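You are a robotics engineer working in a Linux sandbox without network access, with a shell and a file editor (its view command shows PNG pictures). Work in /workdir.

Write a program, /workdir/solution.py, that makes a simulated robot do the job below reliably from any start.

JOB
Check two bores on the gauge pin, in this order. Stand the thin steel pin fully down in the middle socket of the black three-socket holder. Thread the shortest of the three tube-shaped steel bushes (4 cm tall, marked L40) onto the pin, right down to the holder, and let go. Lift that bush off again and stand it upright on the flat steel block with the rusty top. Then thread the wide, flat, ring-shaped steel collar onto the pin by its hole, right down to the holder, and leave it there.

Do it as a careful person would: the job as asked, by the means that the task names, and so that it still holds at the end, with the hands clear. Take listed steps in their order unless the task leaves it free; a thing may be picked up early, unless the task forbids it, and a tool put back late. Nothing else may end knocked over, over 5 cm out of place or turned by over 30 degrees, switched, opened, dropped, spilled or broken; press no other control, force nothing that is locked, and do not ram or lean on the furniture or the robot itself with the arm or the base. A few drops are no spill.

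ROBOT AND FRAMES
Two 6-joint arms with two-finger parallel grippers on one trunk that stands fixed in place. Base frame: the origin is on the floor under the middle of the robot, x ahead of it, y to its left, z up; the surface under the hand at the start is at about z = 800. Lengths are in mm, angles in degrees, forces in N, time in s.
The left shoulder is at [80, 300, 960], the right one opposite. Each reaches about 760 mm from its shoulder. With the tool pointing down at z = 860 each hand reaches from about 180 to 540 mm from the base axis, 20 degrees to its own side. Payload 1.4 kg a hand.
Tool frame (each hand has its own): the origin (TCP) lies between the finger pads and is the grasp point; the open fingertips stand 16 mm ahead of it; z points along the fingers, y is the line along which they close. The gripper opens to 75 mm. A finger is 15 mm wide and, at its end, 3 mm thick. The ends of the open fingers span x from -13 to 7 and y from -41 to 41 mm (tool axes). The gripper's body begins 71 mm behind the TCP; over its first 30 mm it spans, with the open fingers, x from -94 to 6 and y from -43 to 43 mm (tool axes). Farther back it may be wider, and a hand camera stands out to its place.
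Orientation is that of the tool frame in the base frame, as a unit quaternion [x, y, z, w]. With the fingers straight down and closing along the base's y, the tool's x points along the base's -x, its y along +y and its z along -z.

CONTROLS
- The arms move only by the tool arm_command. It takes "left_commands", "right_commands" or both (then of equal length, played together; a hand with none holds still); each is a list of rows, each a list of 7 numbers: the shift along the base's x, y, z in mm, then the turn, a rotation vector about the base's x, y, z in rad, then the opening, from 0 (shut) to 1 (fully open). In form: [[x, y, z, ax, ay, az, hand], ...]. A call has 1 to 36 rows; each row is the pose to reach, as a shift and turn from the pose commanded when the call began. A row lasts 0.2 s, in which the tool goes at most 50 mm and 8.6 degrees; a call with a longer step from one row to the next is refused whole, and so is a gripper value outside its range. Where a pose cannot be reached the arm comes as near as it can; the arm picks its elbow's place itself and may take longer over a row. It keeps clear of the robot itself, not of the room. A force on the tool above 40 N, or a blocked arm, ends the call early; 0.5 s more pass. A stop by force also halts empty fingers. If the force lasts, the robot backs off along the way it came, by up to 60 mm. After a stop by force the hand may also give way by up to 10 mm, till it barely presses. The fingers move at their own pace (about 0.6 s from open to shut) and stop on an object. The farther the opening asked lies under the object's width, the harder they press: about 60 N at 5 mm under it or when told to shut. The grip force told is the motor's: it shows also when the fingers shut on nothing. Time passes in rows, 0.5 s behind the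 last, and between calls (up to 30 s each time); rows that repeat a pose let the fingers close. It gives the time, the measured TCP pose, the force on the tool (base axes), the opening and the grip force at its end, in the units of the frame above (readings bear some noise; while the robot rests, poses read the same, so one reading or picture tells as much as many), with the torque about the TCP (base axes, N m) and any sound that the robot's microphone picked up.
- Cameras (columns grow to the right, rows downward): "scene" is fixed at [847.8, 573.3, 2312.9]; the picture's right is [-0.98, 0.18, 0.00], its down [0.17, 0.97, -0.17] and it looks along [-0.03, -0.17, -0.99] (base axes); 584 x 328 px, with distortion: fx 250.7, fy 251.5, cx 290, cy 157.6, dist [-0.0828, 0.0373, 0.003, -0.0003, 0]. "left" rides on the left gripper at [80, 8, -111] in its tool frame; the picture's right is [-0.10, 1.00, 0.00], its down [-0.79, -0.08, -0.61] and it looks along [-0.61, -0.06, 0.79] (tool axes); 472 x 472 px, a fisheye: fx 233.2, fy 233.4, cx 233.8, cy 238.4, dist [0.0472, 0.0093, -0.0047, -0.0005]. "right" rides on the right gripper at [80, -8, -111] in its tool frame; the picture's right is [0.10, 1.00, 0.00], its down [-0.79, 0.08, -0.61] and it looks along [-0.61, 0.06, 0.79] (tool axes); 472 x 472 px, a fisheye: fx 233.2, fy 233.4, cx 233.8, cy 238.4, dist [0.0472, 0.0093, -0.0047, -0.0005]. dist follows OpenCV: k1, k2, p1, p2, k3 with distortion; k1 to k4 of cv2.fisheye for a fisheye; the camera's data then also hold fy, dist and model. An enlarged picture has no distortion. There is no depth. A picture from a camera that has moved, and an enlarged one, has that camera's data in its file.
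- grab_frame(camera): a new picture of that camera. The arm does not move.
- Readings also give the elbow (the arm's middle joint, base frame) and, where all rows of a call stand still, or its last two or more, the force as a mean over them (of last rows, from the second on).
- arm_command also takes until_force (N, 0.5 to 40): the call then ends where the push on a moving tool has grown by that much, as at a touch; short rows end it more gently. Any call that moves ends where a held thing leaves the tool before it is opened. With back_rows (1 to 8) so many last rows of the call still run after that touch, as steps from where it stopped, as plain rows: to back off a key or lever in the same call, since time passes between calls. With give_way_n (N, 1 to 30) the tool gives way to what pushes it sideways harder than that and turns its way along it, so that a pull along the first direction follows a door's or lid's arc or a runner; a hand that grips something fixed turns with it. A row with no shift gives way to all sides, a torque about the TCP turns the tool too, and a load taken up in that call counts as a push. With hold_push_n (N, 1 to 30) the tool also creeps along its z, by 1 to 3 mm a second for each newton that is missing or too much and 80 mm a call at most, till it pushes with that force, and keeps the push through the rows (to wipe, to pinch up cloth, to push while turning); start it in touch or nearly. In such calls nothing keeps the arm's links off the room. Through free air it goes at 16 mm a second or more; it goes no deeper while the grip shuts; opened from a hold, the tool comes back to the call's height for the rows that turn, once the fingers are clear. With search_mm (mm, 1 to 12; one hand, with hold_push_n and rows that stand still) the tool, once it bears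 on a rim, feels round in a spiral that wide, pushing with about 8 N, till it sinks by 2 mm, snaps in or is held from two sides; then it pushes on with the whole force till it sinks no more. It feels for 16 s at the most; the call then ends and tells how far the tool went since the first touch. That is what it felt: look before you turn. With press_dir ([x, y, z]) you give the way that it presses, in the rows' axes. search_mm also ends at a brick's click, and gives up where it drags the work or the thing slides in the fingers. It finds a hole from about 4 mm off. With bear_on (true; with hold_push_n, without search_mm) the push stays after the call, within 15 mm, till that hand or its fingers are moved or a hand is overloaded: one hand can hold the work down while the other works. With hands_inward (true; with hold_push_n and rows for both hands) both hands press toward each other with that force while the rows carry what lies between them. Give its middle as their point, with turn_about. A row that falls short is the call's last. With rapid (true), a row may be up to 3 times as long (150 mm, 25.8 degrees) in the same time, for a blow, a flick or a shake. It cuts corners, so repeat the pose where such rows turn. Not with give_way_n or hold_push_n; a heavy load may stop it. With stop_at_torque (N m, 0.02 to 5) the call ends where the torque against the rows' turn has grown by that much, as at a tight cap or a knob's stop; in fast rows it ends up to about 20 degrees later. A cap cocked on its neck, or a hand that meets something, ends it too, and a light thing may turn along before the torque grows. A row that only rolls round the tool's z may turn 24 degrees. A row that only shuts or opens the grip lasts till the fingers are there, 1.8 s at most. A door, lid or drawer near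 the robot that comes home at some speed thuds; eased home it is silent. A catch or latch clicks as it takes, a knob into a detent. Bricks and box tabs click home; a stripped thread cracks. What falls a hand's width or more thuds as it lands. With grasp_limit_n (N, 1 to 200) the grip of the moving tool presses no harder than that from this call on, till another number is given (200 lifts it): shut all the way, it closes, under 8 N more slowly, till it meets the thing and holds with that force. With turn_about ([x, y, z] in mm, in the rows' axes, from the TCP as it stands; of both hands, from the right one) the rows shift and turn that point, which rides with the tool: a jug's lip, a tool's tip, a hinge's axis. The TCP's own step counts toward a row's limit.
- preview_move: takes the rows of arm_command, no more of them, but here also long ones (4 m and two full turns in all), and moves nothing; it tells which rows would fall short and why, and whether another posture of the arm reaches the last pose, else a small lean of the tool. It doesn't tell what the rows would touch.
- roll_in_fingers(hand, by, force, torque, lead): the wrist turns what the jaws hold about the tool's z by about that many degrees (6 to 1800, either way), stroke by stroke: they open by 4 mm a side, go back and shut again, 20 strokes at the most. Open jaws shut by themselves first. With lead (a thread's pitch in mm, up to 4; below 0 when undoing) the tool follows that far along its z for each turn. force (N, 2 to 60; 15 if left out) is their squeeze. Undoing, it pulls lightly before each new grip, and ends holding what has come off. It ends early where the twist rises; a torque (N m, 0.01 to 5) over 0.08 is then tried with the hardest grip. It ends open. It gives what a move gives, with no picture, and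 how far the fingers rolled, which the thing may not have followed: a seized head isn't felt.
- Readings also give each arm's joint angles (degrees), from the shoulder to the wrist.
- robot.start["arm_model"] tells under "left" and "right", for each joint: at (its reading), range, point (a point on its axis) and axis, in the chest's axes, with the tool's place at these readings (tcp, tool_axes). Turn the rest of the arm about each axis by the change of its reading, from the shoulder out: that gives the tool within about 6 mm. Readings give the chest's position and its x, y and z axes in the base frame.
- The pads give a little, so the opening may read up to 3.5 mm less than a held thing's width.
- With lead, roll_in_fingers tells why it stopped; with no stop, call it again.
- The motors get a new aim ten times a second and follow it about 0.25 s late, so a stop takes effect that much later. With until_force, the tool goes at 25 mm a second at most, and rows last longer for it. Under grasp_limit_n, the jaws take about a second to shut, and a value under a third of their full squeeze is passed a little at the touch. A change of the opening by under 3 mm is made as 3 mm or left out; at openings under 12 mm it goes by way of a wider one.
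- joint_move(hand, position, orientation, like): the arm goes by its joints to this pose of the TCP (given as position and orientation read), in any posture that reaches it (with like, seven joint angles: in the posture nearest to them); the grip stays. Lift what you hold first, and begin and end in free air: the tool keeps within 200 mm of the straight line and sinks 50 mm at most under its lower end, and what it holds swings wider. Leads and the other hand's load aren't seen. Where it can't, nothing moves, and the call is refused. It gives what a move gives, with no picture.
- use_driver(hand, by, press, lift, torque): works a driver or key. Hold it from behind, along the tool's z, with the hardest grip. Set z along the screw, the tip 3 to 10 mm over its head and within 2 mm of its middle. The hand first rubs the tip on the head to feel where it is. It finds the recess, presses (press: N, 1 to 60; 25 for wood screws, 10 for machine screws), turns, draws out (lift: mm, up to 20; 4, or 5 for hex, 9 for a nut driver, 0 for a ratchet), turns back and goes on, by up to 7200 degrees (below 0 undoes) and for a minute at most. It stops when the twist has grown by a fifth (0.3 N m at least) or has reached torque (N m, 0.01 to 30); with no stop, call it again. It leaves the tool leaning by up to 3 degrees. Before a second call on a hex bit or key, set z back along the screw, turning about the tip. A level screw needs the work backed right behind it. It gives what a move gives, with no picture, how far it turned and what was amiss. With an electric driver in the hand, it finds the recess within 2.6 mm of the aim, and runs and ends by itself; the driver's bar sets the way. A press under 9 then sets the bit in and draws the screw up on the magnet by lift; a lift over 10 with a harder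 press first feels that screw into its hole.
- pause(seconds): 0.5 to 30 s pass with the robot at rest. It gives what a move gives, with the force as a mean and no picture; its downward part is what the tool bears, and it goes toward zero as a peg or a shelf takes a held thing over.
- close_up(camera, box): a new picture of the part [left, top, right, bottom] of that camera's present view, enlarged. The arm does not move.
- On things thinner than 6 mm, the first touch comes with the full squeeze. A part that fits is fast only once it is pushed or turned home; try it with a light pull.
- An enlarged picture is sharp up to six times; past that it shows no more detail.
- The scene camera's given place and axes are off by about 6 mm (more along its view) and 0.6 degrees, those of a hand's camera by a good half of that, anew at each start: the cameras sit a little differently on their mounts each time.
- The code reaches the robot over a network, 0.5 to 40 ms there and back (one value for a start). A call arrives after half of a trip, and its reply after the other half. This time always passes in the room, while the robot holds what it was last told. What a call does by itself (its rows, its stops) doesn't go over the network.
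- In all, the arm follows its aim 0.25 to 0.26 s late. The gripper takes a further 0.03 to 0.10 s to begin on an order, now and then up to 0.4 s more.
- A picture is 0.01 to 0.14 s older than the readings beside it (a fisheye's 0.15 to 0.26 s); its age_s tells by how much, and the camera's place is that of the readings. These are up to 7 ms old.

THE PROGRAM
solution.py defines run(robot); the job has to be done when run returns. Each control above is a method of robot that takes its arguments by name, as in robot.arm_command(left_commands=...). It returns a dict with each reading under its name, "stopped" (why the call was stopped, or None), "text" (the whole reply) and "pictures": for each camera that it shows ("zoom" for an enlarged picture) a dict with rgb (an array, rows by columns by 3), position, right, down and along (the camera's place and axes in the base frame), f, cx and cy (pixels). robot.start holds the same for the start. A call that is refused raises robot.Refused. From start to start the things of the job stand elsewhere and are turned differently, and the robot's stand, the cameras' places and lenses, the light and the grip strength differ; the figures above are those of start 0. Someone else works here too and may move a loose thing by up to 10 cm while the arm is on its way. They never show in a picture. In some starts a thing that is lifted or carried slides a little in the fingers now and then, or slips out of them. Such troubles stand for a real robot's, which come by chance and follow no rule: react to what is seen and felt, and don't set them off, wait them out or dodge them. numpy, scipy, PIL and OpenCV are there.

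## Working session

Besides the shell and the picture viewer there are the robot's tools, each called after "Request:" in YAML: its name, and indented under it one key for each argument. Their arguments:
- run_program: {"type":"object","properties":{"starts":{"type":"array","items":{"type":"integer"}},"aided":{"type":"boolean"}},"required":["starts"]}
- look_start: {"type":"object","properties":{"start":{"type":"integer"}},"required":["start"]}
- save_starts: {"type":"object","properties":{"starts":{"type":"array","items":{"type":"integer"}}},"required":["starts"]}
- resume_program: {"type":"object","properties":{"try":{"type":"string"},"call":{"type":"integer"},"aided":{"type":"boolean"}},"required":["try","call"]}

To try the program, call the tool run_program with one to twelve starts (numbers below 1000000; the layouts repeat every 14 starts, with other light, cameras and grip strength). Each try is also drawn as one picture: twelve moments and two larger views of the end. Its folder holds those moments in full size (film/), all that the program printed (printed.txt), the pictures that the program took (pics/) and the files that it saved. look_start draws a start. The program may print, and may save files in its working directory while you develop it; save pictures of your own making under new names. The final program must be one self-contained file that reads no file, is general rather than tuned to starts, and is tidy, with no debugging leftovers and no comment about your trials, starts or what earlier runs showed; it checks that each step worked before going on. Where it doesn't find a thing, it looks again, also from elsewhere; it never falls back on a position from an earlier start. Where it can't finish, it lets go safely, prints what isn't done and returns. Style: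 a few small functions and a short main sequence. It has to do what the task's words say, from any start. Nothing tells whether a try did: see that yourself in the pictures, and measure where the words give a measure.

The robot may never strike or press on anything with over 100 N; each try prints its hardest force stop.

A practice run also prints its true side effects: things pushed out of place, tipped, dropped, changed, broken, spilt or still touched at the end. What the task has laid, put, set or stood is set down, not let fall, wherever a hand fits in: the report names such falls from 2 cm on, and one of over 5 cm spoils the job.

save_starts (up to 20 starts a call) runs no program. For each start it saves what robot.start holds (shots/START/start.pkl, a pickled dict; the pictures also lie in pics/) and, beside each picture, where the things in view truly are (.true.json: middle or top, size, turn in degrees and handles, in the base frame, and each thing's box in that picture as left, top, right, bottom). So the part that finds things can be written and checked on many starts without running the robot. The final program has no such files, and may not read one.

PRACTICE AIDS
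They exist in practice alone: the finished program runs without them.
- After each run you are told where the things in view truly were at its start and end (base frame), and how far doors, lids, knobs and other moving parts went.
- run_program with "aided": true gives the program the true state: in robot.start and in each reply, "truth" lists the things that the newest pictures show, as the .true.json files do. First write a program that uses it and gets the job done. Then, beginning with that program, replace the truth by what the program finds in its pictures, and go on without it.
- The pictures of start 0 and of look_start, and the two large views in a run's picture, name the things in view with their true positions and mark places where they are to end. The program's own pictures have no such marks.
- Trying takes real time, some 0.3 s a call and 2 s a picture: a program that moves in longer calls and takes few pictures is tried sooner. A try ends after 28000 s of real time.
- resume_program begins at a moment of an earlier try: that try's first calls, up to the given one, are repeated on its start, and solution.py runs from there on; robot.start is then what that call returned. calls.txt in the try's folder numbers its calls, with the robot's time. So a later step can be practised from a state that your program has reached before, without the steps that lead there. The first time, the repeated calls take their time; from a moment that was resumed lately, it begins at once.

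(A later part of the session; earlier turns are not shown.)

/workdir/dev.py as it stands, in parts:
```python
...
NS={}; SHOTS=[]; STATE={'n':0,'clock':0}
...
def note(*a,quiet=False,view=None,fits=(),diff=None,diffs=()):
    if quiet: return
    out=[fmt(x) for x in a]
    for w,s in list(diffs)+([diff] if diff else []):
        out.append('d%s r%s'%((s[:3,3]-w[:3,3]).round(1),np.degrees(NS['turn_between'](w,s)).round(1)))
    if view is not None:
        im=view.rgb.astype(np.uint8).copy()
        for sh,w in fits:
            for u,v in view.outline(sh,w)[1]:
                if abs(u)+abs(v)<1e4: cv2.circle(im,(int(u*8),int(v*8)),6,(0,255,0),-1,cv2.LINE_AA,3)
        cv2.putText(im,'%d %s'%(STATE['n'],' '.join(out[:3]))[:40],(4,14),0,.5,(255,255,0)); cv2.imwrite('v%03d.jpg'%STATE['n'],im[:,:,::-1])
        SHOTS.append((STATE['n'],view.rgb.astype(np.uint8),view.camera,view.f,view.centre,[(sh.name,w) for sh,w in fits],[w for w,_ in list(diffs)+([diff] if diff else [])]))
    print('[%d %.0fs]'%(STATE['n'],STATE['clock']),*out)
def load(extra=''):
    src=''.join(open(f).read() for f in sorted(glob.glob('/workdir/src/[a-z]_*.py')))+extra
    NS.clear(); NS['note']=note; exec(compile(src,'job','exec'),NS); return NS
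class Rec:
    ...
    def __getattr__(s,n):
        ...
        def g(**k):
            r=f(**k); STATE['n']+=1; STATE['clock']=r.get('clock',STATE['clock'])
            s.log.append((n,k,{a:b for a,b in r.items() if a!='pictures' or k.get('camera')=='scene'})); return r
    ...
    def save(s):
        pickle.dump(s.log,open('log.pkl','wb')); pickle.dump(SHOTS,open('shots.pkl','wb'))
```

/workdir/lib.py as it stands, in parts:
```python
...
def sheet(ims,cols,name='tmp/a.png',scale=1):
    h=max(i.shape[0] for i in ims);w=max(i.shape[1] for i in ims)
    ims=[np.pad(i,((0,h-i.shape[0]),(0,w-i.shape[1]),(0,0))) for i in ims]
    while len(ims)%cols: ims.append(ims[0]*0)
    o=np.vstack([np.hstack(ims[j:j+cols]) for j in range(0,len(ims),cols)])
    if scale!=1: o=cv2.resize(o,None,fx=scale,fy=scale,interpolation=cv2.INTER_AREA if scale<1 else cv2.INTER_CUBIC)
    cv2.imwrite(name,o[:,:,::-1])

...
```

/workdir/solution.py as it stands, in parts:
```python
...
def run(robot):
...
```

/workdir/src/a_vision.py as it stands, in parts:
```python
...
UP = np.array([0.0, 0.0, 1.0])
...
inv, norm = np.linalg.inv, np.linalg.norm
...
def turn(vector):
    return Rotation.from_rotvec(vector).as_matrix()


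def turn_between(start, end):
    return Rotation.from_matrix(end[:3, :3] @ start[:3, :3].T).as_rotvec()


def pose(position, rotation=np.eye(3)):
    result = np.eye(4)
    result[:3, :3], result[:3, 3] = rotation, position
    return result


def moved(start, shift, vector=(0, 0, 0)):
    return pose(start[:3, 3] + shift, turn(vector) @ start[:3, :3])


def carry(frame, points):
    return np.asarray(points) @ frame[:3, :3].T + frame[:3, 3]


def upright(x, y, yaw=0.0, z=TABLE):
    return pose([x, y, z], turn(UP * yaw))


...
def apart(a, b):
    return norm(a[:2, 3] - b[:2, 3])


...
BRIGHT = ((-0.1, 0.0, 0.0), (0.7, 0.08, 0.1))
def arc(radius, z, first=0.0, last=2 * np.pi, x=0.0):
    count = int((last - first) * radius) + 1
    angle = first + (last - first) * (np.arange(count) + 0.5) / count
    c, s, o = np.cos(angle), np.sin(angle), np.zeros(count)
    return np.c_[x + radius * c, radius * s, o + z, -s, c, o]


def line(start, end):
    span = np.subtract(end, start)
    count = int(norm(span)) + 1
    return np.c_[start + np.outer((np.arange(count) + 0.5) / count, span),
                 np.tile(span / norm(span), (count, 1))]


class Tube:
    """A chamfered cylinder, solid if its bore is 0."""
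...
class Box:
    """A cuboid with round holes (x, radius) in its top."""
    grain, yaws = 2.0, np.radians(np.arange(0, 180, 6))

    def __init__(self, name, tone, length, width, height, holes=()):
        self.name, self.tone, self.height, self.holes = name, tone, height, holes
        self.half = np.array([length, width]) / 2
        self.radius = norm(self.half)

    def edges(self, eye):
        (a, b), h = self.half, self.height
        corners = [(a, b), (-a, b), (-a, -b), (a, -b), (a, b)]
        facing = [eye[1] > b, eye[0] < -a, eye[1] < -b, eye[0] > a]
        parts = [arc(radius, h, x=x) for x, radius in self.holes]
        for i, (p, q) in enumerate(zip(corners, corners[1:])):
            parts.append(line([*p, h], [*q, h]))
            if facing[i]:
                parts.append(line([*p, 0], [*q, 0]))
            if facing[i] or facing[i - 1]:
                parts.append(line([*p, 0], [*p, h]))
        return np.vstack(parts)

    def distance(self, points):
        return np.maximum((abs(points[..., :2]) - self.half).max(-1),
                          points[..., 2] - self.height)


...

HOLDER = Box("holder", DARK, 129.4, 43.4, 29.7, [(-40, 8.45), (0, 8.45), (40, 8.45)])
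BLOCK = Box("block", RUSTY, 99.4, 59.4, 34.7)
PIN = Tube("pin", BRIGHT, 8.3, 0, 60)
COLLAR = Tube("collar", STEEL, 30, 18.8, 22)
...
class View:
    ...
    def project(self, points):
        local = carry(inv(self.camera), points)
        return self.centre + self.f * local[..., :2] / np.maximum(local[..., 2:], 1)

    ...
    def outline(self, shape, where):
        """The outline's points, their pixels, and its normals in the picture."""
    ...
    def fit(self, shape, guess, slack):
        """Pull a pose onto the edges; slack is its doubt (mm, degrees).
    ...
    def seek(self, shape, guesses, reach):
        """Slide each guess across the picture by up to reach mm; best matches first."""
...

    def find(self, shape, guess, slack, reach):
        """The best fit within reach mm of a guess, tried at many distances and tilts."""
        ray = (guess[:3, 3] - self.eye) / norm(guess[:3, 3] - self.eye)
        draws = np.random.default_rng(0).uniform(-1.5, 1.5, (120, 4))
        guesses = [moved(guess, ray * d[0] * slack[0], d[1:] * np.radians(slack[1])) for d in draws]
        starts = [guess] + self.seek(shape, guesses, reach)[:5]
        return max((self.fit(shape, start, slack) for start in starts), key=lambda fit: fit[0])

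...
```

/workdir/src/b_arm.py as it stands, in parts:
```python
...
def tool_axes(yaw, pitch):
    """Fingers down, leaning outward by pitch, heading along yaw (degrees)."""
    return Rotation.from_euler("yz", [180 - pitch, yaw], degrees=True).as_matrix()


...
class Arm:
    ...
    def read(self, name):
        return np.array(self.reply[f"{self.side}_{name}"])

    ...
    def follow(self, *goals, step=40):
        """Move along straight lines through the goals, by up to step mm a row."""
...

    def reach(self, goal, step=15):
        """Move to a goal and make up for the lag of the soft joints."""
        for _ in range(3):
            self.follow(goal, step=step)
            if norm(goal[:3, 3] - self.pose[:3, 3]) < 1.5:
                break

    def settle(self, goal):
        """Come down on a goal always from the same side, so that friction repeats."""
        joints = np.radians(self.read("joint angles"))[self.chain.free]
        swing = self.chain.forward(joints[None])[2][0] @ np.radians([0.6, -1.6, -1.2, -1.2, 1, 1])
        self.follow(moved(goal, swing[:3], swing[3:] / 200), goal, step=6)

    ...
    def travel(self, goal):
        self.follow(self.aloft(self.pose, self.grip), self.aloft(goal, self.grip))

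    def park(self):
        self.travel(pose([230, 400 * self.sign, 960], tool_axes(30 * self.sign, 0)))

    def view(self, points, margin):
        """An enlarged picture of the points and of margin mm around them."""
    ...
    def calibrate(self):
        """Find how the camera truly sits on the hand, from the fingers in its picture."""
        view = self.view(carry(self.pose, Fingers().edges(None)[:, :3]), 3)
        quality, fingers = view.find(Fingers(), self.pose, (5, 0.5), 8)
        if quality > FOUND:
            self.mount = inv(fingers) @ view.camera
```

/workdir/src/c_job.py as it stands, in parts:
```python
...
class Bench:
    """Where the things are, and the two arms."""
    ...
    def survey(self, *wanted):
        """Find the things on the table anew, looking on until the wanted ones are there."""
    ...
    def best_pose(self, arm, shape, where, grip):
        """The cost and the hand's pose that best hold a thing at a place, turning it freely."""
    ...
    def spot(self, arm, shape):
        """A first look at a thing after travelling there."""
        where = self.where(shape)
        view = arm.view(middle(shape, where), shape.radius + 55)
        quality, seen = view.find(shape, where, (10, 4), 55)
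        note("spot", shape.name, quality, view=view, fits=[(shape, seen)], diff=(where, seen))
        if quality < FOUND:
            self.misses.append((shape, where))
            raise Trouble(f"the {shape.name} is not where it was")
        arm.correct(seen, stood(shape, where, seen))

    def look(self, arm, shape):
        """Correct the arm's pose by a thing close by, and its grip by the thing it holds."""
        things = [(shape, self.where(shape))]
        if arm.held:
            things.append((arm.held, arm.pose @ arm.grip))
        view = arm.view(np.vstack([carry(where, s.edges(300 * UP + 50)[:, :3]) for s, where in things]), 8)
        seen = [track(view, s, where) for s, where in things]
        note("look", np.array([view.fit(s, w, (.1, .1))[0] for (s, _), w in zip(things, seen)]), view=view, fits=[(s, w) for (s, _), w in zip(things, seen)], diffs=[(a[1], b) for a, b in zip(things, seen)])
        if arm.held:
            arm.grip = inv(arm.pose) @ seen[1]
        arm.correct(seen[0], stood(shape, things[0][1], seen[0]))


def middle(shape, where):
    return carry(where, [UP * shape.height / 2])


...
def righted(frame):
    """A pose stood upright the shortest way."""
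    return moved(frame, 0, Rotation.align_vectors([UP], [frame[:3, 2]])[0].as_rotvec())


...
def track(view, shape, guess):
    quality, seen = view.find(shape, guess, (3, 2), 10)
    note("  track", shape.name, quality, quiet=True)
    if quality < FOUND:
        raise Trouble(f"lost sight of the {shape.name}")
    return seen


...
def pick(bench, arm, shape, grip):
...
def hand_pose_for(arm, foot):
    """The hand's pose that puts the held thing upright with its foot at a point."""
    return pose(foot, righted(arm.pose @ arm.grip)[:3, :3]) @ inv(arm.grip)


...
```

```bash
cd /workdir; cat >> dev.py <<'E'
def shots(run): return {s[0]:s for s in pickle.load(open(glob.glob(f'/workdir/runs/{run}*/shots.pkl')[0],'rb'))}
def toview(s): return NS['View']({'rgb':s[1],'f':s[3],'cx':s[4][0],'cy':s[4][1]},s[2])
def shape(name): return next(v for v in [*NS.values(),*NS['BUSHES']] if getattr(v,'name',None)==name)
def crop(v,fits,centre,half,k):
    u,w=v.project(np.array(centre)).astype(int); P=np.pad(v.rgb.astype(np.uint8),((half*2,)*2,(half*2,)*2,(0,0)))
    im=cv2.resize(P[w+half:w+3*half,u+half:u+3*half],None,fx=k,fy=k,interpolation=cv2.INTER_CUBIC)
    for sh,O in fits:
        for a,b in (v.outline(sh,O)[1]-[u-half,w-half]+.5)*k-.5: cv2.circle(im,(int(a*8),int(b*8)),8,(0,255,0),-1,cv2.LINE_AA,3)
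    return im
E
cat > tmp/t9.py <<'E'
import sys; sys.path.insert(0,'/workdir')
import lib,dev; globals().update(dev.load())
S=dev.shots('013_start30'); ims=[]
s=S[51]; v=dev.toview(s); fits=[(dev.shape(n),w) for n,w in s[5]]
ims=[cv2.resize(s[1],(720,720)),dev.crop(v,fits,carry(fits[1][1],[0,0,8]),60,6),dev.crop(v,fits,carry(fits[1][1],[0,0,55]),60,6),dev.crop(v,[],carry(fits[1][1],[0,0,8]),60,6)]
lib.sheet(ims,2)
E
python tmp/t9.py
```

```text
(no output)
```

View /workdir/tmp/a.png

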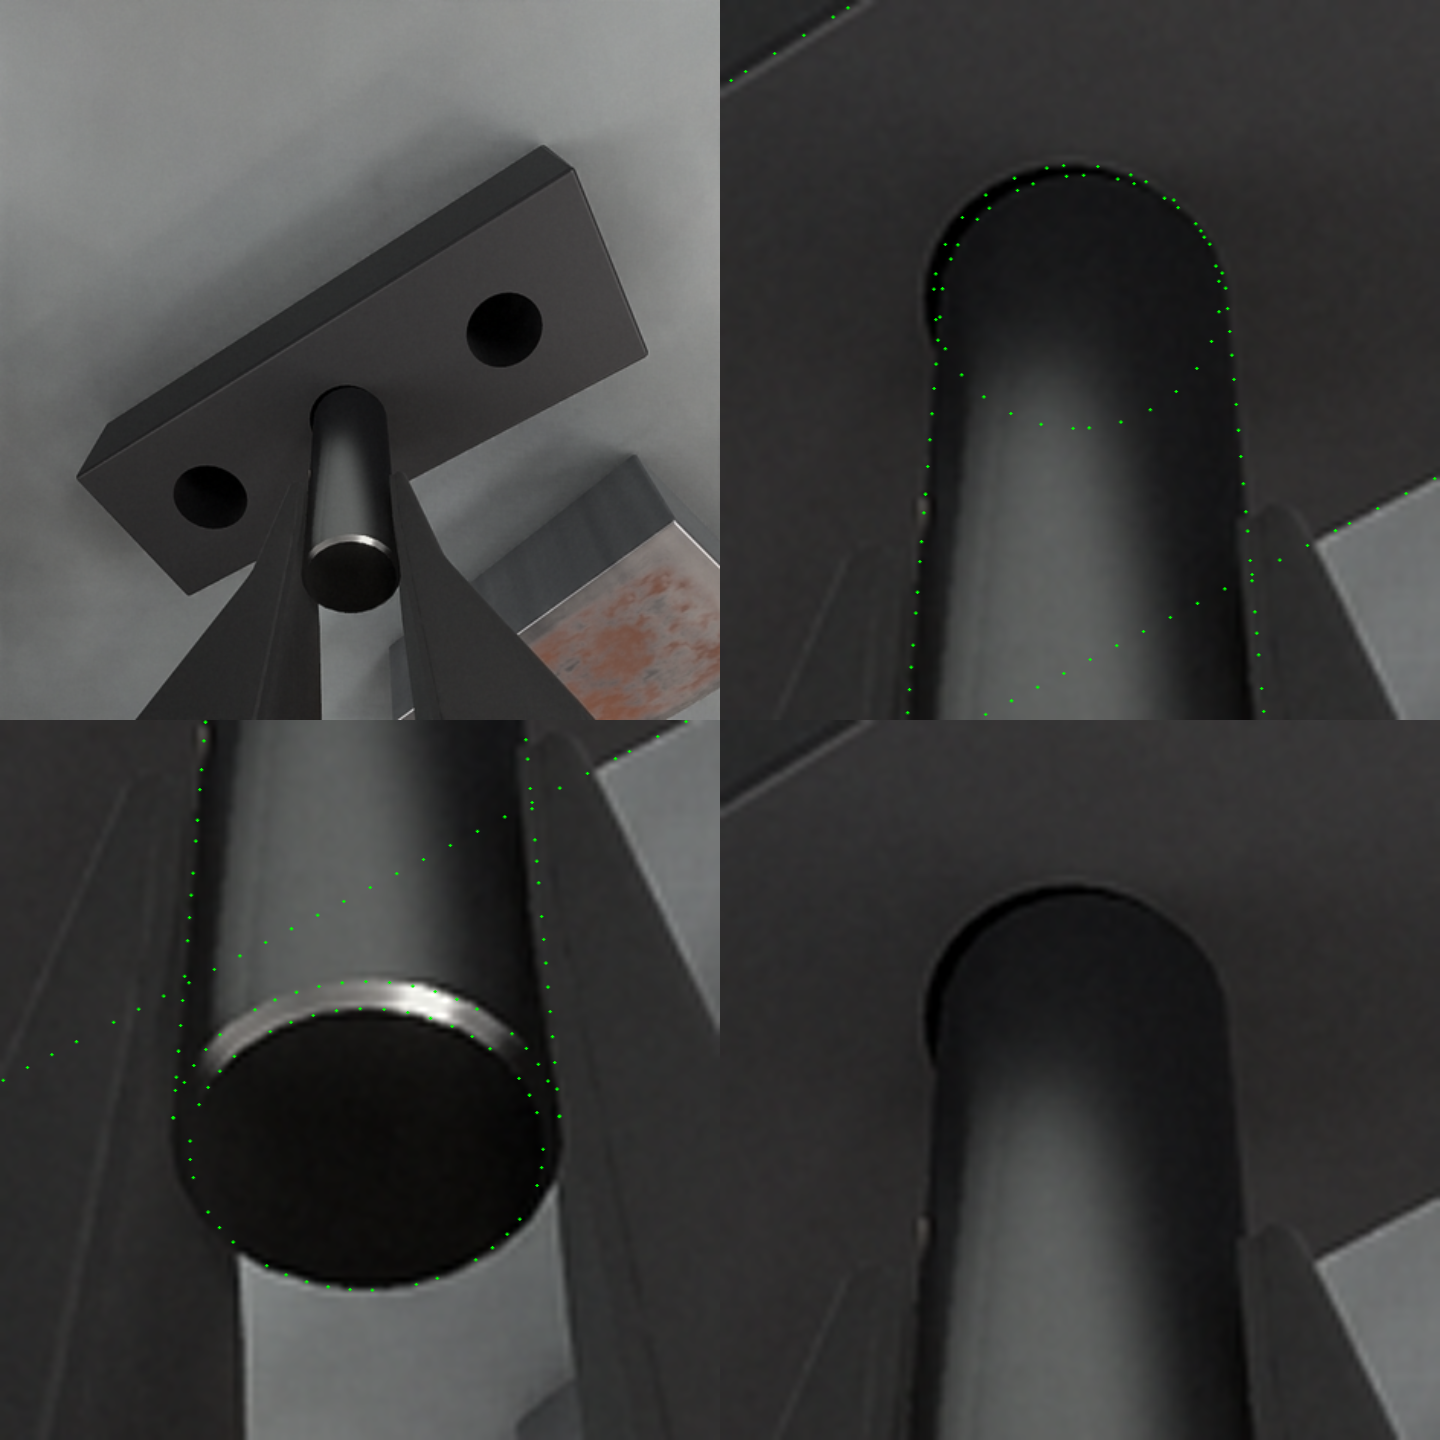

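```bash
cd /workdir; cat > tmp/t9.py <<'E'
import sys; sys.path.insert(0,'/workdir')
import lib,dev; globals().update(dev.load())
S=dev.shots('013_start30')
def prof(v,O,E,span=2.5):
    P=carry(O,E[:,:3]); n=np.cross(E[:,3:],[0,0,1]); n=n@O[:3,:3].T
    k=np.arange(-span,span+.01,.1); uv=v.project(P[:,None]+k[None,:,None]*n[:,None])
    return k,cv2.remap(v.rgb.mean(2),np.float32(uv),None,cv2.INTER_CUBIC).mean(0)
def edge(k,p):
    g=np.abs(np.diff(p)); i=g.argmax(); lo,hi=max(0,i-4),i+5; w=g[lo:hi]**2; return (w@(k[lo:hi]+.05)[:len(w)])/w.sum()
for n in (14,31,33,51):
    s=S[n]; v=dev.toview(s); O=s[5][0][1]
    for flip in (1,-1):
        H=Box('h',DARK,129.4,43.4,29.7,[(-40*flip,7.95),(0,8.45),(40*flip,8.95)]); q,Q=v.fit(H,O,(3,2)); print(n,flip,round(q,3),Q[:3,3]-O[:3,3],np.degrees(turn_between(O,Q)))
        if flip==1 or q>best[0]: best=(q,Q,H)
    q,Q,H=best
    for x,r in H.holes:
        print('  hole',x,[round(float(r+edge(*prof(v,Q,arc(r,29.7,a-.5,a+.5,x)))),2) for a in np.arange(4)*np.pi/2])
    c=[(64.7,21.7),(-64.7,21.7),(-64.7,-21.7),(64.7,-21.7),(64.7,21.7)]
    for p,q in zip(c,c[1:]):
        k,pr=prof(v,Q,line([*p,29.7],[*q,29.7])[3:30]); print('  side',round(float(edge(k,pr)),2),pr[10:-10:2].round().astype(int))
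E
python tmp/t9.py
```

```text
14 1 0.851 [ 0.05  0.02 -0.17] [-0.1  -0.03 -0.01]
14 -1 0.97 [-0.04  0.07  0.15] [ 0.25 -0.02  0.07]
  hole 40 [7.92, 8.13, 8.24, 8.06]
  hole 0 [8.41, 8.55, 8.71, 8.62]
  hole -40 [8.94, 9.07, 9.16, 9.11]
  side 0.01 [72 72 73 74 76 77 74 65 54 45 42 44 48 51 52 51]
  side -0.07 [ 58  55  52  51  54  61  72  85  99 110 117 121 121 119 116 114]
  side -0.1 [ 58  54  50  48  52  62  81 104 127 147 160 166 164 160 155 152]
  side 0.14 [ 77  77  80  85  86  79  71  77 101 130 144 143 137 133 134 135]
31 1 0.835 [-0.03 -0.07 -0.11] [-0.1   0.    0.02]
31 -1 0.912 [-0.12  0.16  0.2 ] [ 0.11  0.3  -0.05]
  hole 40 [7.97, 7.64, 8.09, 8.31]
  hole 0 [8.47, 8.23, 8.59, 8.71]
  hole -40 [8.72, 8.85, 9.18, 9.19]
  side -0.05 [ 89  87  82  75  69  69  78  93 109 122 127 126 123 120 119 120]
  side 0.01 [ 57  59  61  66  71  78  86  94 102 109 116 121 124 126 126 126]
  side 0.33 [ 59  56  54  51  50  51  54  61  71  81  92 101 108 112 113 112]
  side 0.27 [74 74 75 76 76 75 72 68 63 57 51 46 42 40 39 40]
33 1 0.775 [-0.06  0.04  0.2 ] [ 0.29 -0.01  0.09]
33 -1 0.912 [-0.08  0.03  0.28] [ 0.36 -0.04  0.12]
  hole 40 [8.05, 8.17, 8.21, 8.08]
  hole 0 [8.53, 8.62, 8.7, 8.62]
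  hole -40 [9.03, 9.1, 9.21, 9.13]
  side -0.08 [75 76 75 75 77 81 81 66 49 45 45 48 53 52 52 52]
  side -0.06 [ 55  55  56  56  51  44  48  73 103 115 112 106 105 106 106 106]
  side -0.05 [ 52  52  53  52  44  38  49  79 115 136 134 125 120 119 120 118]
  side 0.02 [ 82  82  80  83  95  98  71  63 119 158 150 143 144 144 145 145]
51 1 0.715 [-0.05  0.01  0.16] [ 0.18 -0.02  0.06]
51 -1 0.844 [-0.1   0.01  0.36] [ 0.41 -0.05  0.13]
  hole 40 [8.01, 8.17, 8.24, 8.1]
  hole 0 [8.78, 8.63, 8.83, 6.64]
  hole -40 [8.99, 9.12, 9.24, 9.15]
  side -0.08 [62 62 63 62 64 68 68 56 40 37 38 42 46 46 45 45]
  side -0.08 [44 44 45 45 40 35 41 62 86 95 92 88 87 87 88 88]
  side -0.04 [42 42 42 42 38 35 40 57 81 94 95 91 88 88 88 87]
  side -0.01 [ 68  68  66  69  82  84  55  56 106 133 126 122 123 123 123 123]
```

```bash
cd /workdir; python - <<'E'
s=open('src/a_vision.py').read()
def rep(a,b):
    global s
    assert a in s,a
    s=s.replace(a,b)
rep('''        (a, b), h = self.half, self.height
''','''        (a, b), h = self.half - self.bevel, self.height - self.bevel
''')
rep("parts = [arc(radius, h, x=x) for","parts = [arc(radius, self.height, x=x) for")
rep("grain, yaws = 2.0, np.radians(np.arange(0, 180, 6))","grain, yaws, bevel = 2.0, np.radians(np.arange(0, 180, 6)), 0.3")
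rep("129.4, 43.4, 29.7, [(-40, 8.45), (0, 8.45), (40, 8.45)]","130, 44, 30, [(-40, 8.12), (0, 8.62), (40, 9.12)]")
rep("99.4, 59.4, 34.7","100, 60, 35")
open('src/a_vision.py','w').write(s)
E
cat > tmp/t9.py <<'E'
import sys; sys.path.insert(0,'/workdir')
import lib,dev; globals().update(dev.load())
S=dev.shots('013_start30')
for n in (49,51):
    s=S[n]; v=dev.toview(s); O=s[5][0][1]@upright(0,0,np.pi,0); q,Q=v.fit(HOLDER,O,(3,2)); print(q)
    for r in (8.3,8.4,8.5,8.6):
      for c in (.8,):
        P=Tube('p',BRIGHT,r,0,60); P.chamfer=c; q,W=v.fit(P,s[5][1][1],(5,3)); q,W=v.fit(P,W,(5,3)); W=inv(Q)@W; print(n,r,c,round(q,3),W[:3,3],np.degrees(W[:2,2]))
for n in (20,24,28):
    s=S[n]; v=dev.toview(s)
    for r in (8.3,8.4,8.5,8.6):
      o=''
      for c in (.6,.8,1):
        P=Tube('p',BRIGHT,r,0,60); P.chamfer=c; q,W=v.fit(P,s[5][0][1],(5,3)); q,W=v.fit(P,W,(5,3)); o+=' | %.3f %s %s'%(q,(W[:3,3]-s[5][0][1][:3,3]).round(1),np.degrees(W[:2,2]-s[5][0][1][:2,2]).round(1))
      print(n,r,o)
E
python tmp/t9.py
```

```text
0.8635434614601823
49 8.3 0.8 0.754 [-0.97 -0.35 31.66] [-0.16  0.07]
49 8.4 0.8 0.75 [-0.64  0.18 30.47] [-0.03  0.3 ]
49 8.5 0.8 0.745 [-0.32  0.7  29.33] [0.1 0.5]
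49 8.6 0.8 0.719 [-0.01  1.2  28.21] [0.22 0.71]
0.861845023144507
51 8.3 0.8 0.752 [-0.99 -0.38 31.67] [-0.32 -0.1 ]
51 8.4 0.8 0.746 [-0.64  0.17 30.44] [-0.19  0.13]
51 8.5 0.8 0.74 [-0.31  0.7  29.29] [-0.05  0.33]
51 8.6 0.8 0.726 [ 0.   1.2 28.2] [0.05 0.54]
20 8.3  | 0.778 [ 0.1 -0.  -1.5] [ 0.6 -0.4] | 0.920 [ 0. -0. -0.] [-0.  0.] | 0.806 [-0.5  0.3  1.5] [-0.2  0.1]
20 8.4  | 0.783 [ 1.2 -0.7 -3.3] [ 0.4 -0.3] | 0.920 [ 0.6 -0.4 -1.7] [ 0.2 -0.1] | 0.808 [ 0.1 -0.  -0. ] [-0. -0.]
20 8.5  | 0.782 [ 1.7 -1.1 -4.8] [ 0.6 -0.4] | 0.913 [ 1.3 -0.8 -3.4] [ 0.4 -0.3] | 0.795 [ 0.7 -0.4 -1.7] [ 0.2 -0.2]
20 8.6  | 0.780 [ 2.3 -1.5 -6.5] [ 0.8 -0.5] | 0.913 [ 1.9 -1.2 -5. ] [ 0.6 -0.4] | 0.802 [ 1.3 -0.8 -3.4] [ 0.4 -0.3]
24 8.3  | 0.775 [ 0.4 -0.3 -1. ] [ 0.2 -0.1] | 0.885 [ 0. -0.  0.] [-0.  0.] | 0.780 [ 0.1 -0.1  0.9] [-0.6  0.3]
24 8.4  | 0.774 [ 1.  -0.6 -2.3] [ 0.4 -0.2] | 0.897 [ 1.1 -0.7 -1.4] [-0.2  0.1] | 0.780 [ 0.7 -0.4 -0.3] [-0.3  0.2]
24 8.5  | 0.760 [ 1.5 -0.9 -3.4] [ 0.6 -0.4] | 0.910 [ 1.6 -1.  -2.6] [ 0.1 -0. ] | 0.774 [ 1.2 -0.8 -1.6] [-0.1  0. ]
24 8.6  | 0.763 [ 2.5 -1.6 -4.8] [ 0.4 -0.3] | 0.895 [ 2.1 -1.4 -3.8] [ 0.3 -0.2] | 0.770 [ 1.7 -1.1 -2.8] [ 0.1 -0.1]
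28 8.3  | 0.783 [ 0.4 -0.2 -0.9] [ 0.1 -0.1] | 0.891 [-0.   0.   0.1] [-0.  0.] | 0.775 [ 0.  -0.   1.1] [-0.6  0.3]
28 8.4  | 0.776 [ 0.9 -0.6 -2.1] [ 0.4 -0.2] | 0.918 [ 1.  -0.6 -1.2] [-0.2  0.1] | 0.774 [ 0.6 -0.3 -0.1] [-0.4  0.2]
28 8.5  | 0.775 [ 1.4 -0.9 -3.4] [ 0.7 -0.4] | 0.915 [ 1.5 -0.9 -2.4] [ 0.1 -0. ] | 0.780 [ 1.1 -0.7 -1.4] [-0.2  0.1]
28 8.6  | 0.770 [ 2.5 -1.5 -4.6] [ 0.5 -0.3] | 0.903 [ 2.1 -1.3 -3.6] [ 0.3 -0.2] | 0.767 [ 1.7 -1.  -2.6] [ 0.1 -0.1]
```

```bash
cd /workdir; sed -i 's/BRIGHT, 8.3, 0, 60/BRIGHT, 8.44, 0, 60/' src/a_vision.py; cat > tmp/t9.py <<'E'
import sys,time; sys.path.insert(0,'/workdir')
import lib,dev; globals().update(dev.load())
import cProfile,pstats
S=dev.shots('013_start30')
s=S[49]; v=dev.toview(s)
cProfile.run('v.find(HOLDER,s[6][0],(3,2),10); v.find(PIN,s[6][1],(3,2),10)','tmp/prof')
pstats.Stats('tmp/prof').sort_stats('cumtime').print_stats(14)
E
python tmp/t9.py | tail -22 | cut -c1-150; OMP_NUM_THREADS=1 OPENBLAS_NUM_THREADS=1 python tmp/t9.py | grep seconds; nproc; uptime
```

```text
         288415 function calls (288197 primitive calls) in 1.863 seconds

   Ordered by: cumulative time
   List reduced from 194 to 14 due to restriction <14>

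   ncalls  tottime  percall  cumtime  percall filename:lineno(function)
        1    0.000    0.000    1.863    1.863 {built-in method builtins.exec}
        1    0.000    0.000    1.863    1.863 <string>:1(<module>)
        2    0.003    0.001    1.862    0.931 job:268(find)
        2    0.049    0.024    1.154    0.577 job:244(seek)
1418/1202    0.002    0.000    0.699    0.001 {built-in method builtins.max}
       14    0.000    0.000    0.697    0.050 job:274(<genexpr>)
       12    0.067    0.006    0.697    0.058 job:210(fit)
      312    0.052    0.000    0.644    0.002 job:184(outline)
      240    0.342    0.001    0.342    0.001 {matchTemplate}
       72    0.125    0.002    0.319    0.004 job:194(crossings)
      156    0.017    0.000    0.215    0.001 job:93(edges)
      156    0.017    0.000    0.192    0.001 job:118(edges)
      936    0.040    0.000    0.180    0.000 job:71(arc)


         288415 function calls (288197 primitive calls) in 1.348 seconds
2
 21:33:26 up  1:25,  0 users,  load average: 0.12, 0.13, 0.16
```

```bash
cd /workdir; python - <<'E'
def edit(f,*pairs):
    s=open(f).read()
    for a,b in pairs:
        assert a in s,a
        s=s.replace(a,b)
    open(f,'w').write(s)
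edit('src/a_vision.py',
('''    def find(self, shape, guess, slack, reach):''','''    def find(self, shape, guess, slack, reach, tries=120):'''),
("uniform(-1.5, 1.5, (120, 4))","uniform(-1.5, 1.5, (tries, 4))"),
("self.seek(shape, guesses, reach)[:5]","self.seek(shape, guesses, reach)[:tries // 24]"),
('''def carry(frame, points):''','''def swung(start, point, vector):
    """A pose turned about a point."""
    return pose(point + turn(vector) @ (start[:3, 3] - point), turn(vector) @ start[:3, :3])


def carry(frame, points):'''))
edit('src/c_job.py',
("view.find(shape, guess, (3, 2), 10)","view.find(shape, guess, (3, 2), 10, tries=24)"),
('''        quality, seen = view.find(shape, where, (10, 4), 55)
''','''        quality, seen = view.find(shape, where, (10, 4), 55)
        if shape is HOLDER:
            about = upright(0, 0, np.pi, 0)
            other = view.fit(shape, seen @ about, (3, 2))
            if other[0] > quality:
                quality, seen = other
                where = self.places[shape] = where @ about
'''),
("def look(self, arm, shape):","def look(self, arm, shape, load=True):"),
('''        if arm.held:
            things''','''        if arm.held and load:
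            things'''),
('''        if arm.held:
            arm.grip = inv''','''        if arm.held and load:
            arm.grip = inv'''))
E
cat > ed.py <<'E'
def edit(f,*pairs):
    s=open(f).read()
    for a,b in pairs:
        assert a in s,a
        s=s.replace(a,b)
    open(f,'w').write(s)
E
python - <<'E'
import sys; sys.path.insert(0,'/workdir')
from ed import edit
edit('/workdir/dev.py',("    print('[%d %.0fs]'%(STATE['n'],STATE['clock']),*out)","    print('[%d %.0fs]'%(STATE['n'],STATE['clock']),*out,file=open('notes.txt','a'))"))
E
cat > solution.py <<'E'
import sys; sys.path.insert(0,'/workdir')
import dev,time
globals().update(dev.load())
def trial(b,arm,ang,th,short,over,push,down):
    mouth=b.where(HOLDER)[:3,3]+UP*30
    out=-arm.pose[:3,0]*[1,1,0]; out/=norm(out); d=turn(UP*np.radians(ang))@out; side=np.cross(UP,d)
    def rep(tag):
        now=arm.pose@arm.grip; A=np.array([d,side,UP]); note('>>',tag,A@(now[:3,3]-mouth),np.degrees(A[:2]@now[:3,2]),A@arm.read('force')); return now
    foot=mouth-short*d+UP*4
    for i in range(6):
        arm.settle(swung(hand_pose_for(arm,foot),foot,side*np.radians(th))); b.look(arm,HOLDER); now=rep('hover')
        if i and apart(now,pose(foot))<1.2 and abs(now[2,3]-foot[2])<2: break
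    arm.follow(moved(arm.pose,-UP*(now[2,3]-mouth[2]+over)),step=2); b.look(arm,HOLDER,False); rep('touch')
    arm.follow(moved(arm.pose,d*push),step=2); b.look(arm,HOLDER,False); now=rep('push')
    for i in range(4):
        w=turn_between(now,righted(now)); g=moved(swung(arm.pose,mouth,w),-UP*down)
        n=max(1,int(norm(w)/.025))
        arm.follow(*[moved(swung(arm.pose,mouth,w*k/n),-UP*down*k/n) for k in range(1,n+1)],step=2); b.look(arm,HOLDER,False); now=rep('straight')
        if now[2,3]<mouth[2]-9 or (i and now[2,3]>mouth[2]-1): break
    note('>>RESULT',ang,th,short,over,push,down,'depth',mouth[2]-now[2,3])
    arm.follow(moved(arm.pose,UP*38-d*push/2),step=4)
    b.spot(arm,HOLDER)
    v=arm.view(middle(PIN,arm.pose@arm.grip),35); q,w=v.find(PIN,arm.pose@arm.grip,(3,6),15); note('>>regrip',q,diff=(arm.pose@arm.grip,w)); arm.grip=inv(arm.pose)@w
def run(robot):
    R=dev.Rec(robot); t=time.time()
    try:
        b=Bench(R)
        for a in b.arms: a.park(); a.calibrate()
        b.survey(HOLDER,PIN)
        seat=moved(b.where(HOLDER),UP*6)
        arm=b.arms[0]; grip=inv(pose(UP*52,tool_axes(0,15)))
        arm.travel(b.best_pose(arm,PIN,seat,grip)[1]); b.spot(arm,HOLDER)
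        pick(b,arm,PIN,grip)
        arm.travel(b.best_pose(arm,PIN,seat,arm.grip)[1]); b.spot(arm,HOLDER)
        for p in ((0,10,2.5,2,8,3),(90,10,2.5,2,8,3),(0,6,2,2,8,3),(-90,6,2,2,8,3),(180,10,2.5,2,10,3),(0,10,2.5,2,4,3)): trial(b,arm,*p)
    finally: R.save(); print(time.time()-t)
E
```

```text
(no output)
```

Request:
run_program:
  starts: [30]

```text
start 30: the program ran to its end; ended at 153 s after 130 calls; force stops 0; side effects: pin is still touched; picture: runs/014_start30/film.png
truly, at the start (base frame, mm): gauge pin middle [447.0, 123.0, 830.0], turned -3.0 degrees; middle pin socket top [380.0, 11.0, 806.0], turned -90.0 degrees; steel bush middle [545.0, -68.0, 820.0], turned -77.0 degrees; front middle pallet nest top [1423.0, 815.0, 820.0], turned -90.0 degrees; flat steel block middle [485.0, 27.0, 817.0], turned -74.0 degrees; steel collar middle [395.0, -267.0, 811.0], turned -177.0 degrees; steel bush middle [565.0, -294.0, 830.0], turned -84.0 degrees; flanged stub middle [565.0, 181.0, 822.0], turned -90.0 degrees; steel bush middle [600.0, -214.0, 825.0], turned -92.0 degrees; field meter middle [600.0, -424.0, 821.0], turned -90.0 degrees; pin holder middle [380.0, 11.0, 815.0], turned -90.0 degrees; wire brush middle [690.0, -309.0, 820.0], turned -88.0 degrees; grease tin middle [690.0, -114.0, 817.0], turned -90.0 degrees; demagnetiser switch middle [739.0, -394.0, 836.0], turned to -22.0 degrees (shut -22.0, open 22.0); tare key middle [653.0, -1.0, 850.0], slid to -0.0 (shut 0.0, open 2.0); height gauge middle [540.0, -720.0, 1047.0], turned -90.0 degrees
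truly, at the end (base frame, mm): gauge pin middle [366.0, 33.0, 881.0], turned -21.0 degrees; middle pin socket top [373.0, 27.0, 806.0], turned -89.0 degrees; steel bush middle [545.0, -68.0, 820.0], turned -77.0 degrees; front middle pallet nest top [1423.0, 815.0, 820.0], turned -90.0 degrees; flat steel block middle [485.0, 27.0, 817.0], turned -74.0 degrees; steel collar middle [395.0, -267.0, 811.0], turned -177.0 degrees; pin holder middle [373.0, 27.0, 815.0], turned -89.0 degrees; flanged stub middle [565.0, 181.0, 822.0], turned -90.0 degrees; tare key middle [653.0, -1.0, 850.0], slid to -0.0 (shut 0.0, open 2.0); field meter on key middle [549.0, -462.0, 841.0], slid to -0.0 (shut 0.0, open 2.0); steel bush middle [600.0, -214.0, 825.0], turned -92.0 degrees; grease tin middle [690.0, -114.0, 817.0], turned -90.0 degrees; steel bush middle [565.0, -294.0, 830.0], turned -84.0 degrees; field meter middle [600.0, -424.0, 821.0], turned -90.0 degrees; gauge zero button middle [481.0, -702.0, 1093.0], slid to -0.0 (shut 0.0, open 4.0); parts scale middle [783.0, 71.0, 834.0], turned -90.0 degrees
truly, parts that move: demagnetiser switch turns from -22 (shut) to 22 (open) degrees: -22 at the start, -22 to -22 on the way, -22 at the end; tare key slides from 0 (shut) to 2 (open) mm: -0 at the start, -0 to -0 on the way, -0 at the end; field meter on key slides from 0 (shut) to 2 (open) mm: -0 at the start, -0 to -0 on the way, -0 at the end; gauge zero button slides from 0 (shut) to 4 (open) mm: -0 at the start, -0 to -0 on the way, -0 at the end
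371.5870044231415
```

```bash
cd /workdir; grep -h '>>\|spot' runs/014_start30/notes.txt
```

```text
[14 25s] spot holder 0.91 d[10.  -0.1 -4.7] r[ 0.9  4.  -2.5]
[16 27s] spot pin 0.75 d[0.8 0.5 0.3] r[-1.7 -0.3 -0. ]
[26 36s] spot holder 0.90 d[-0.6  2.   1. ] r[0.8 0.6 0.4]
[28 40s] >> hover [2.86 0.31 1.92] [ 9.99 -0.19] [ 1.3  -1.11 -0.5 ]
[30 42s] >> hover [-1.22 -1.02  3.37] [9.67 0.08] [ 3.18 -0.05  0.4 ]
[32 45s] >> hover [-1.83 -0.03  6.82] [ 9.7  -0.09] [-3.2  -0.37 -1.  ]
[34 47s] >> hover [-2.13 -0.19  4.23] [9.66 0.06] [ 2.1  -0.65  0.7 ]
[36 49s] >> touch [-4.88 -0.22 -0.28] [10.14  0.07] [8.57 0.3  3.9 ]
[38 51s] >> push [-1.64 -0.09 -0.73] [10.57  0.1 ] [-13.15  -1.53  -1.4 ]
[40 53s] >> straight [  0.05  -0.11 -12.65] [1.12 0.17] [ 6.7  -0.62 -1.4 ]
[40 53s] >>RESULT 0 10 2.50 2 8 3 depth 12.65
[42 56s] spot holder 0.87 d[-2.2  1.9  0.1] r[-0.1  0.1  0.2]
[43 56s] >>regrip 0.79 d[-0.2  0.2  0.5] r[-0.  -0.1  4.6]
[45 59s] >> hover [-0.39 -5.68 18.71] [9.32 1.86] [-2.    4.16 -1.  ]
[47 61s] >> hover [-1.74  0.09  3.88] [10.01 -0.02] [-0.41  2.91  0.  ]
[49 63s] >> touch [-1.75  0.47 -0.14] [10.02 -0.19] [ 0.8  -4.34  1.7 ]
[51 65s] >> push [-0.39 -0.22 -2.61] [10.15 -0.33] [-2.24  8.2  -0.7 ]
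[53 67s] >> straight [ -0.18  -0.03 -12.65] [ 0.73 -0.82] [ 1.31 -6.05 -0.5 ]
[53 67s] >>RESULT 90 10 2.50 2 8 3 depth 12.65
[55 70s] spot holder 0.88 d[-3.6  2.   0.8] r[0.  0.2 0.1]
[56 70s] >>regrip 0.80 d[-0.3  0.3  0.6] r[-0.2 -0.1  0. ]
[58 73s] >> hover [ 5.25 -2.74 18.1 ] [ 3.87 -0.75] [-3.81  0.24 -0.3 ]
[60 75s] >> hover [-1.61 -0.73  3.19] [5.79 0.08] [-2.26  0.06 -0.1 ]
[62 77s] >> touch [-3.25 -0.37 -0.41] [6.28 0.06] [-0.21  0.08  1.8 ]
[64 79s] >> push [-0.45 -0.03 -3.29] [7.05 0.18] [-5.81 -0.41 -1.4 ]
[66 80s] >> straight [  0.03  -0.27 -14.3 ] [1.35 0.01] [ 5.8   0.13 -1.2 ]
[66 80s] >>RESULT 0 6 2 2 8 3 depth 14.30
[68 83s] spot holder 0.87 d[-1.3  1.3  0.2] r[0.  0.1 0. ]
[69 83s] >>regrip 0.79 d[-0.2  0.2  0.5] r[-0.2 -0.1  0. ]
[71 87s] >> hover [-0.7   6.48 18.58] [ 5.42 -2.31] [0.1  1.34 0.2 ]
[73 89s] >> hover [-2.78  1.57  5.74] [ 6.03 -0.28] [0.29 0.42 0.6 ]
[75 92s] >> hover [-2.21 -1.98  1.11] [6.21 0.44] [0.15 0.42 0.2 ]
[77 95s] >> hover [-0.13  0.95  4.99] [ 5.8  -0.22] [-0.73 -0.83 -0.3 ]
[79 97s] >> hover [-1.61  0.03  5.07] [ 6.13 -0.02] [1.58 3.71 0.6 ]
[81 99s] >> touch [-1.77 -1.76  0.19] [6.17 0.21] [ 0.63 -0.37  2.8 ]
[83 101s] >> push [-1.77 -1.58  0.26] [6.38 0.16] [-1.61  3.58  2.  ]
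[85 103s] >> straight [-1.54 -1.44 -0.29] [1.53 0.17] [0.5  0.06 3.3 ]
[87 104s] >> straight [-1.47 -1.36 -0.32] [0.24 0.06] [0.15 0.28 5.1 ]
[87 104s] >>RESULT -90 6 2 2 8 3 depth 0.32
[89 107s] spot holder 0.85 d[0.6 0.4 1.5] r[-0.  -0.1  0.3]
[90 107s] >>regrip 0.80 d[-0.3  0.3  0.6] r[-0.2 -0.1  0. ]
[92 110s] >> hover [-5.61  0.12 16.13] [11.   -0.63] [ 2.31  1.49 -0.5 ]
[94 113s] >> hover [-3.34 -1.85  7.08] [10.37 -0.03] [-1.78 -0.3   1.6 ]
[96 115s] >> hover [-1.39  0.01  1.67] [9.63 0.06] [ 0.55 -0.44  0.  ]
[98 118s] >> hover [-3.03  0.83  3.67] [10.01 -0.  ] [-0.42  0.3   1.  ]
[100 120s] >> touch [-2.4   0.82  0.23] [10.03 -0.03] [0.72 0.54 1.1 ]
[102 122s] >> push [-0.69  0.13 -4.32] [10.03  0.16] [-6.38 -0.37  1.  ]
[104 124s] >> straight [ 0.03  0.22 -9.51] [-0.24  0.09] [ 4.34  0.79 -2.1 ]
[104 124s] >>RESULT 180 10 2.50 2 10 3 depth 9.51
[106 127s] spot holder 0.90 d[-0.8 -0.2  1.2] r[-0.   0.2 -0. ]
[107 127s] >>regrip 0.82 d[-0.2  0.3  0.5] r[-0.2 -0.1  0. ]
[109 130s] >> hover [3.08 0.21 8.65] [ 8.69 -0.66] [1.27 0.13 0.2 ]
[111 133s] >> hover [-1.56 -1.23  4.09] [10.1  -0.15] [ 0.27 -1.84  0.2 ]
[113 135s] >> hover [-3.21 -1.07  1.31] [9.98 0.18] [-3.76 -1.74 -1.  ]
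[115 138s] >> hover [0.6  1.03 8.46] [ 9.39 -0.25] [ 6.3  0.3 -0.1]
[117 140s] >> hover [-4.14  0.58  2.88] [10.31 -0.  ] [0.64 0.07 0.2 ]
[119 143s] >> hover [-3.78  0.54  1.4 ] [10.16  0.04] [-4.95 -0.38 -1.7 ]
[121 144s] >> touch [-4.78  0.34  0.82] [10.44  0.1 ] [-0.63  0.36 -0.8 ]
[123 146s] >> push [-3.46 -0.09 -0.07] [10.64  0.34] [-7.37 -1.49 -2.3 ]
[125 148s] >> straight [-2.46 -0.43 -0.24] [0.79 0.13] [6.51 0.65 3.5 ]
[127 149s] >> straight [-2.4  -0.42 -0.1 ] [-0.21  0.19] [ 4.52 -0.89  4.  ]
[127 149s] >>RESULT 0 10 2.50 2 4 3 depth 0.10
[129 152s] spot holder 0.84 d[0.1 0.  0.7] r[ 0.  -0.   0.1]
[130 152s] >>regrip 0.74 d[-0.1  0.2  0.5] r[-0.1 -0.1  0. ]
```

```bash
cd /workdir; python - <<'E'
from ed import edit
edit('dev.py',("            r=f(**k); STATE","            t=time.time(); r=f(**k); STATE[n]=STATE.get(n,0)+time.time()-t; STATE"))
edit('src/b_arm.py',('''    def reach(self, goal, step=15):
        """Move to a goal and make up for the lag of the soft joints."""
        for _ in range(3):
            self.follow(goal, step=step)
            if norm(goal[:3, 3] - self.pose[:3, 3]) < 1.5:
                break
''','''    def reach(self, goal, step=10):
        """Move to a goal and make up for the lag of the soft joints."""
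        for _ in range(4):
            self.follow(goal, step=step)
            if norm(goal[:3, 3] - self.pose[:3, 3]) < 1.2:
                break
'''))
s=open('solution.py').read()
a=s.index('    foot=mouth'); b=s.index('    for i in range(4):')
s=s[:a]+'''    foot=mouth-short*d+UP*5
    for i in range(6):
        arm.reach(swung(hand_pose_for(arm,foot),foot,side*np.radians(th))); b.look(arm,HOLDER); now=rep('hover')
        if apart(now,pose(foot))<1.5 and abs(now[2,3]-foot[2])<2.5: break
    for i in range(10):
        e=now[:3,3]-mouth
        if e@d>-1.2 and e[2]<-.5: break
        if e[2]>.7: sh=-UP*(e[2]+over)
        else: sh=d*min(push,-e@d+2)-side*(e@side)*1.5
        arm.follow(moved(arm.pose,sh),step=2); b.look(arm,HOLDER,False); now=rep('feel')
'''+s[b:]
s=s.replace("((0,10,2.5,2,8,3),(90,10,2.5,2,8,3),(0,6,2,2,8,3),(-90,6,2,2,8,3),(180,10,2.5,2,10,3),(0,10,2.5,2,4,3))","((0,10,3,1,4,3),(180,10,3,1,4,3))*2").replace("print(time.time()-t)","print(time.time()-t,dev.STATE)").replace("-d*push/2),step=4)","-d*2),step=4)")
open('solution.py','w').write(s)
E
```

```text
(no output)
```

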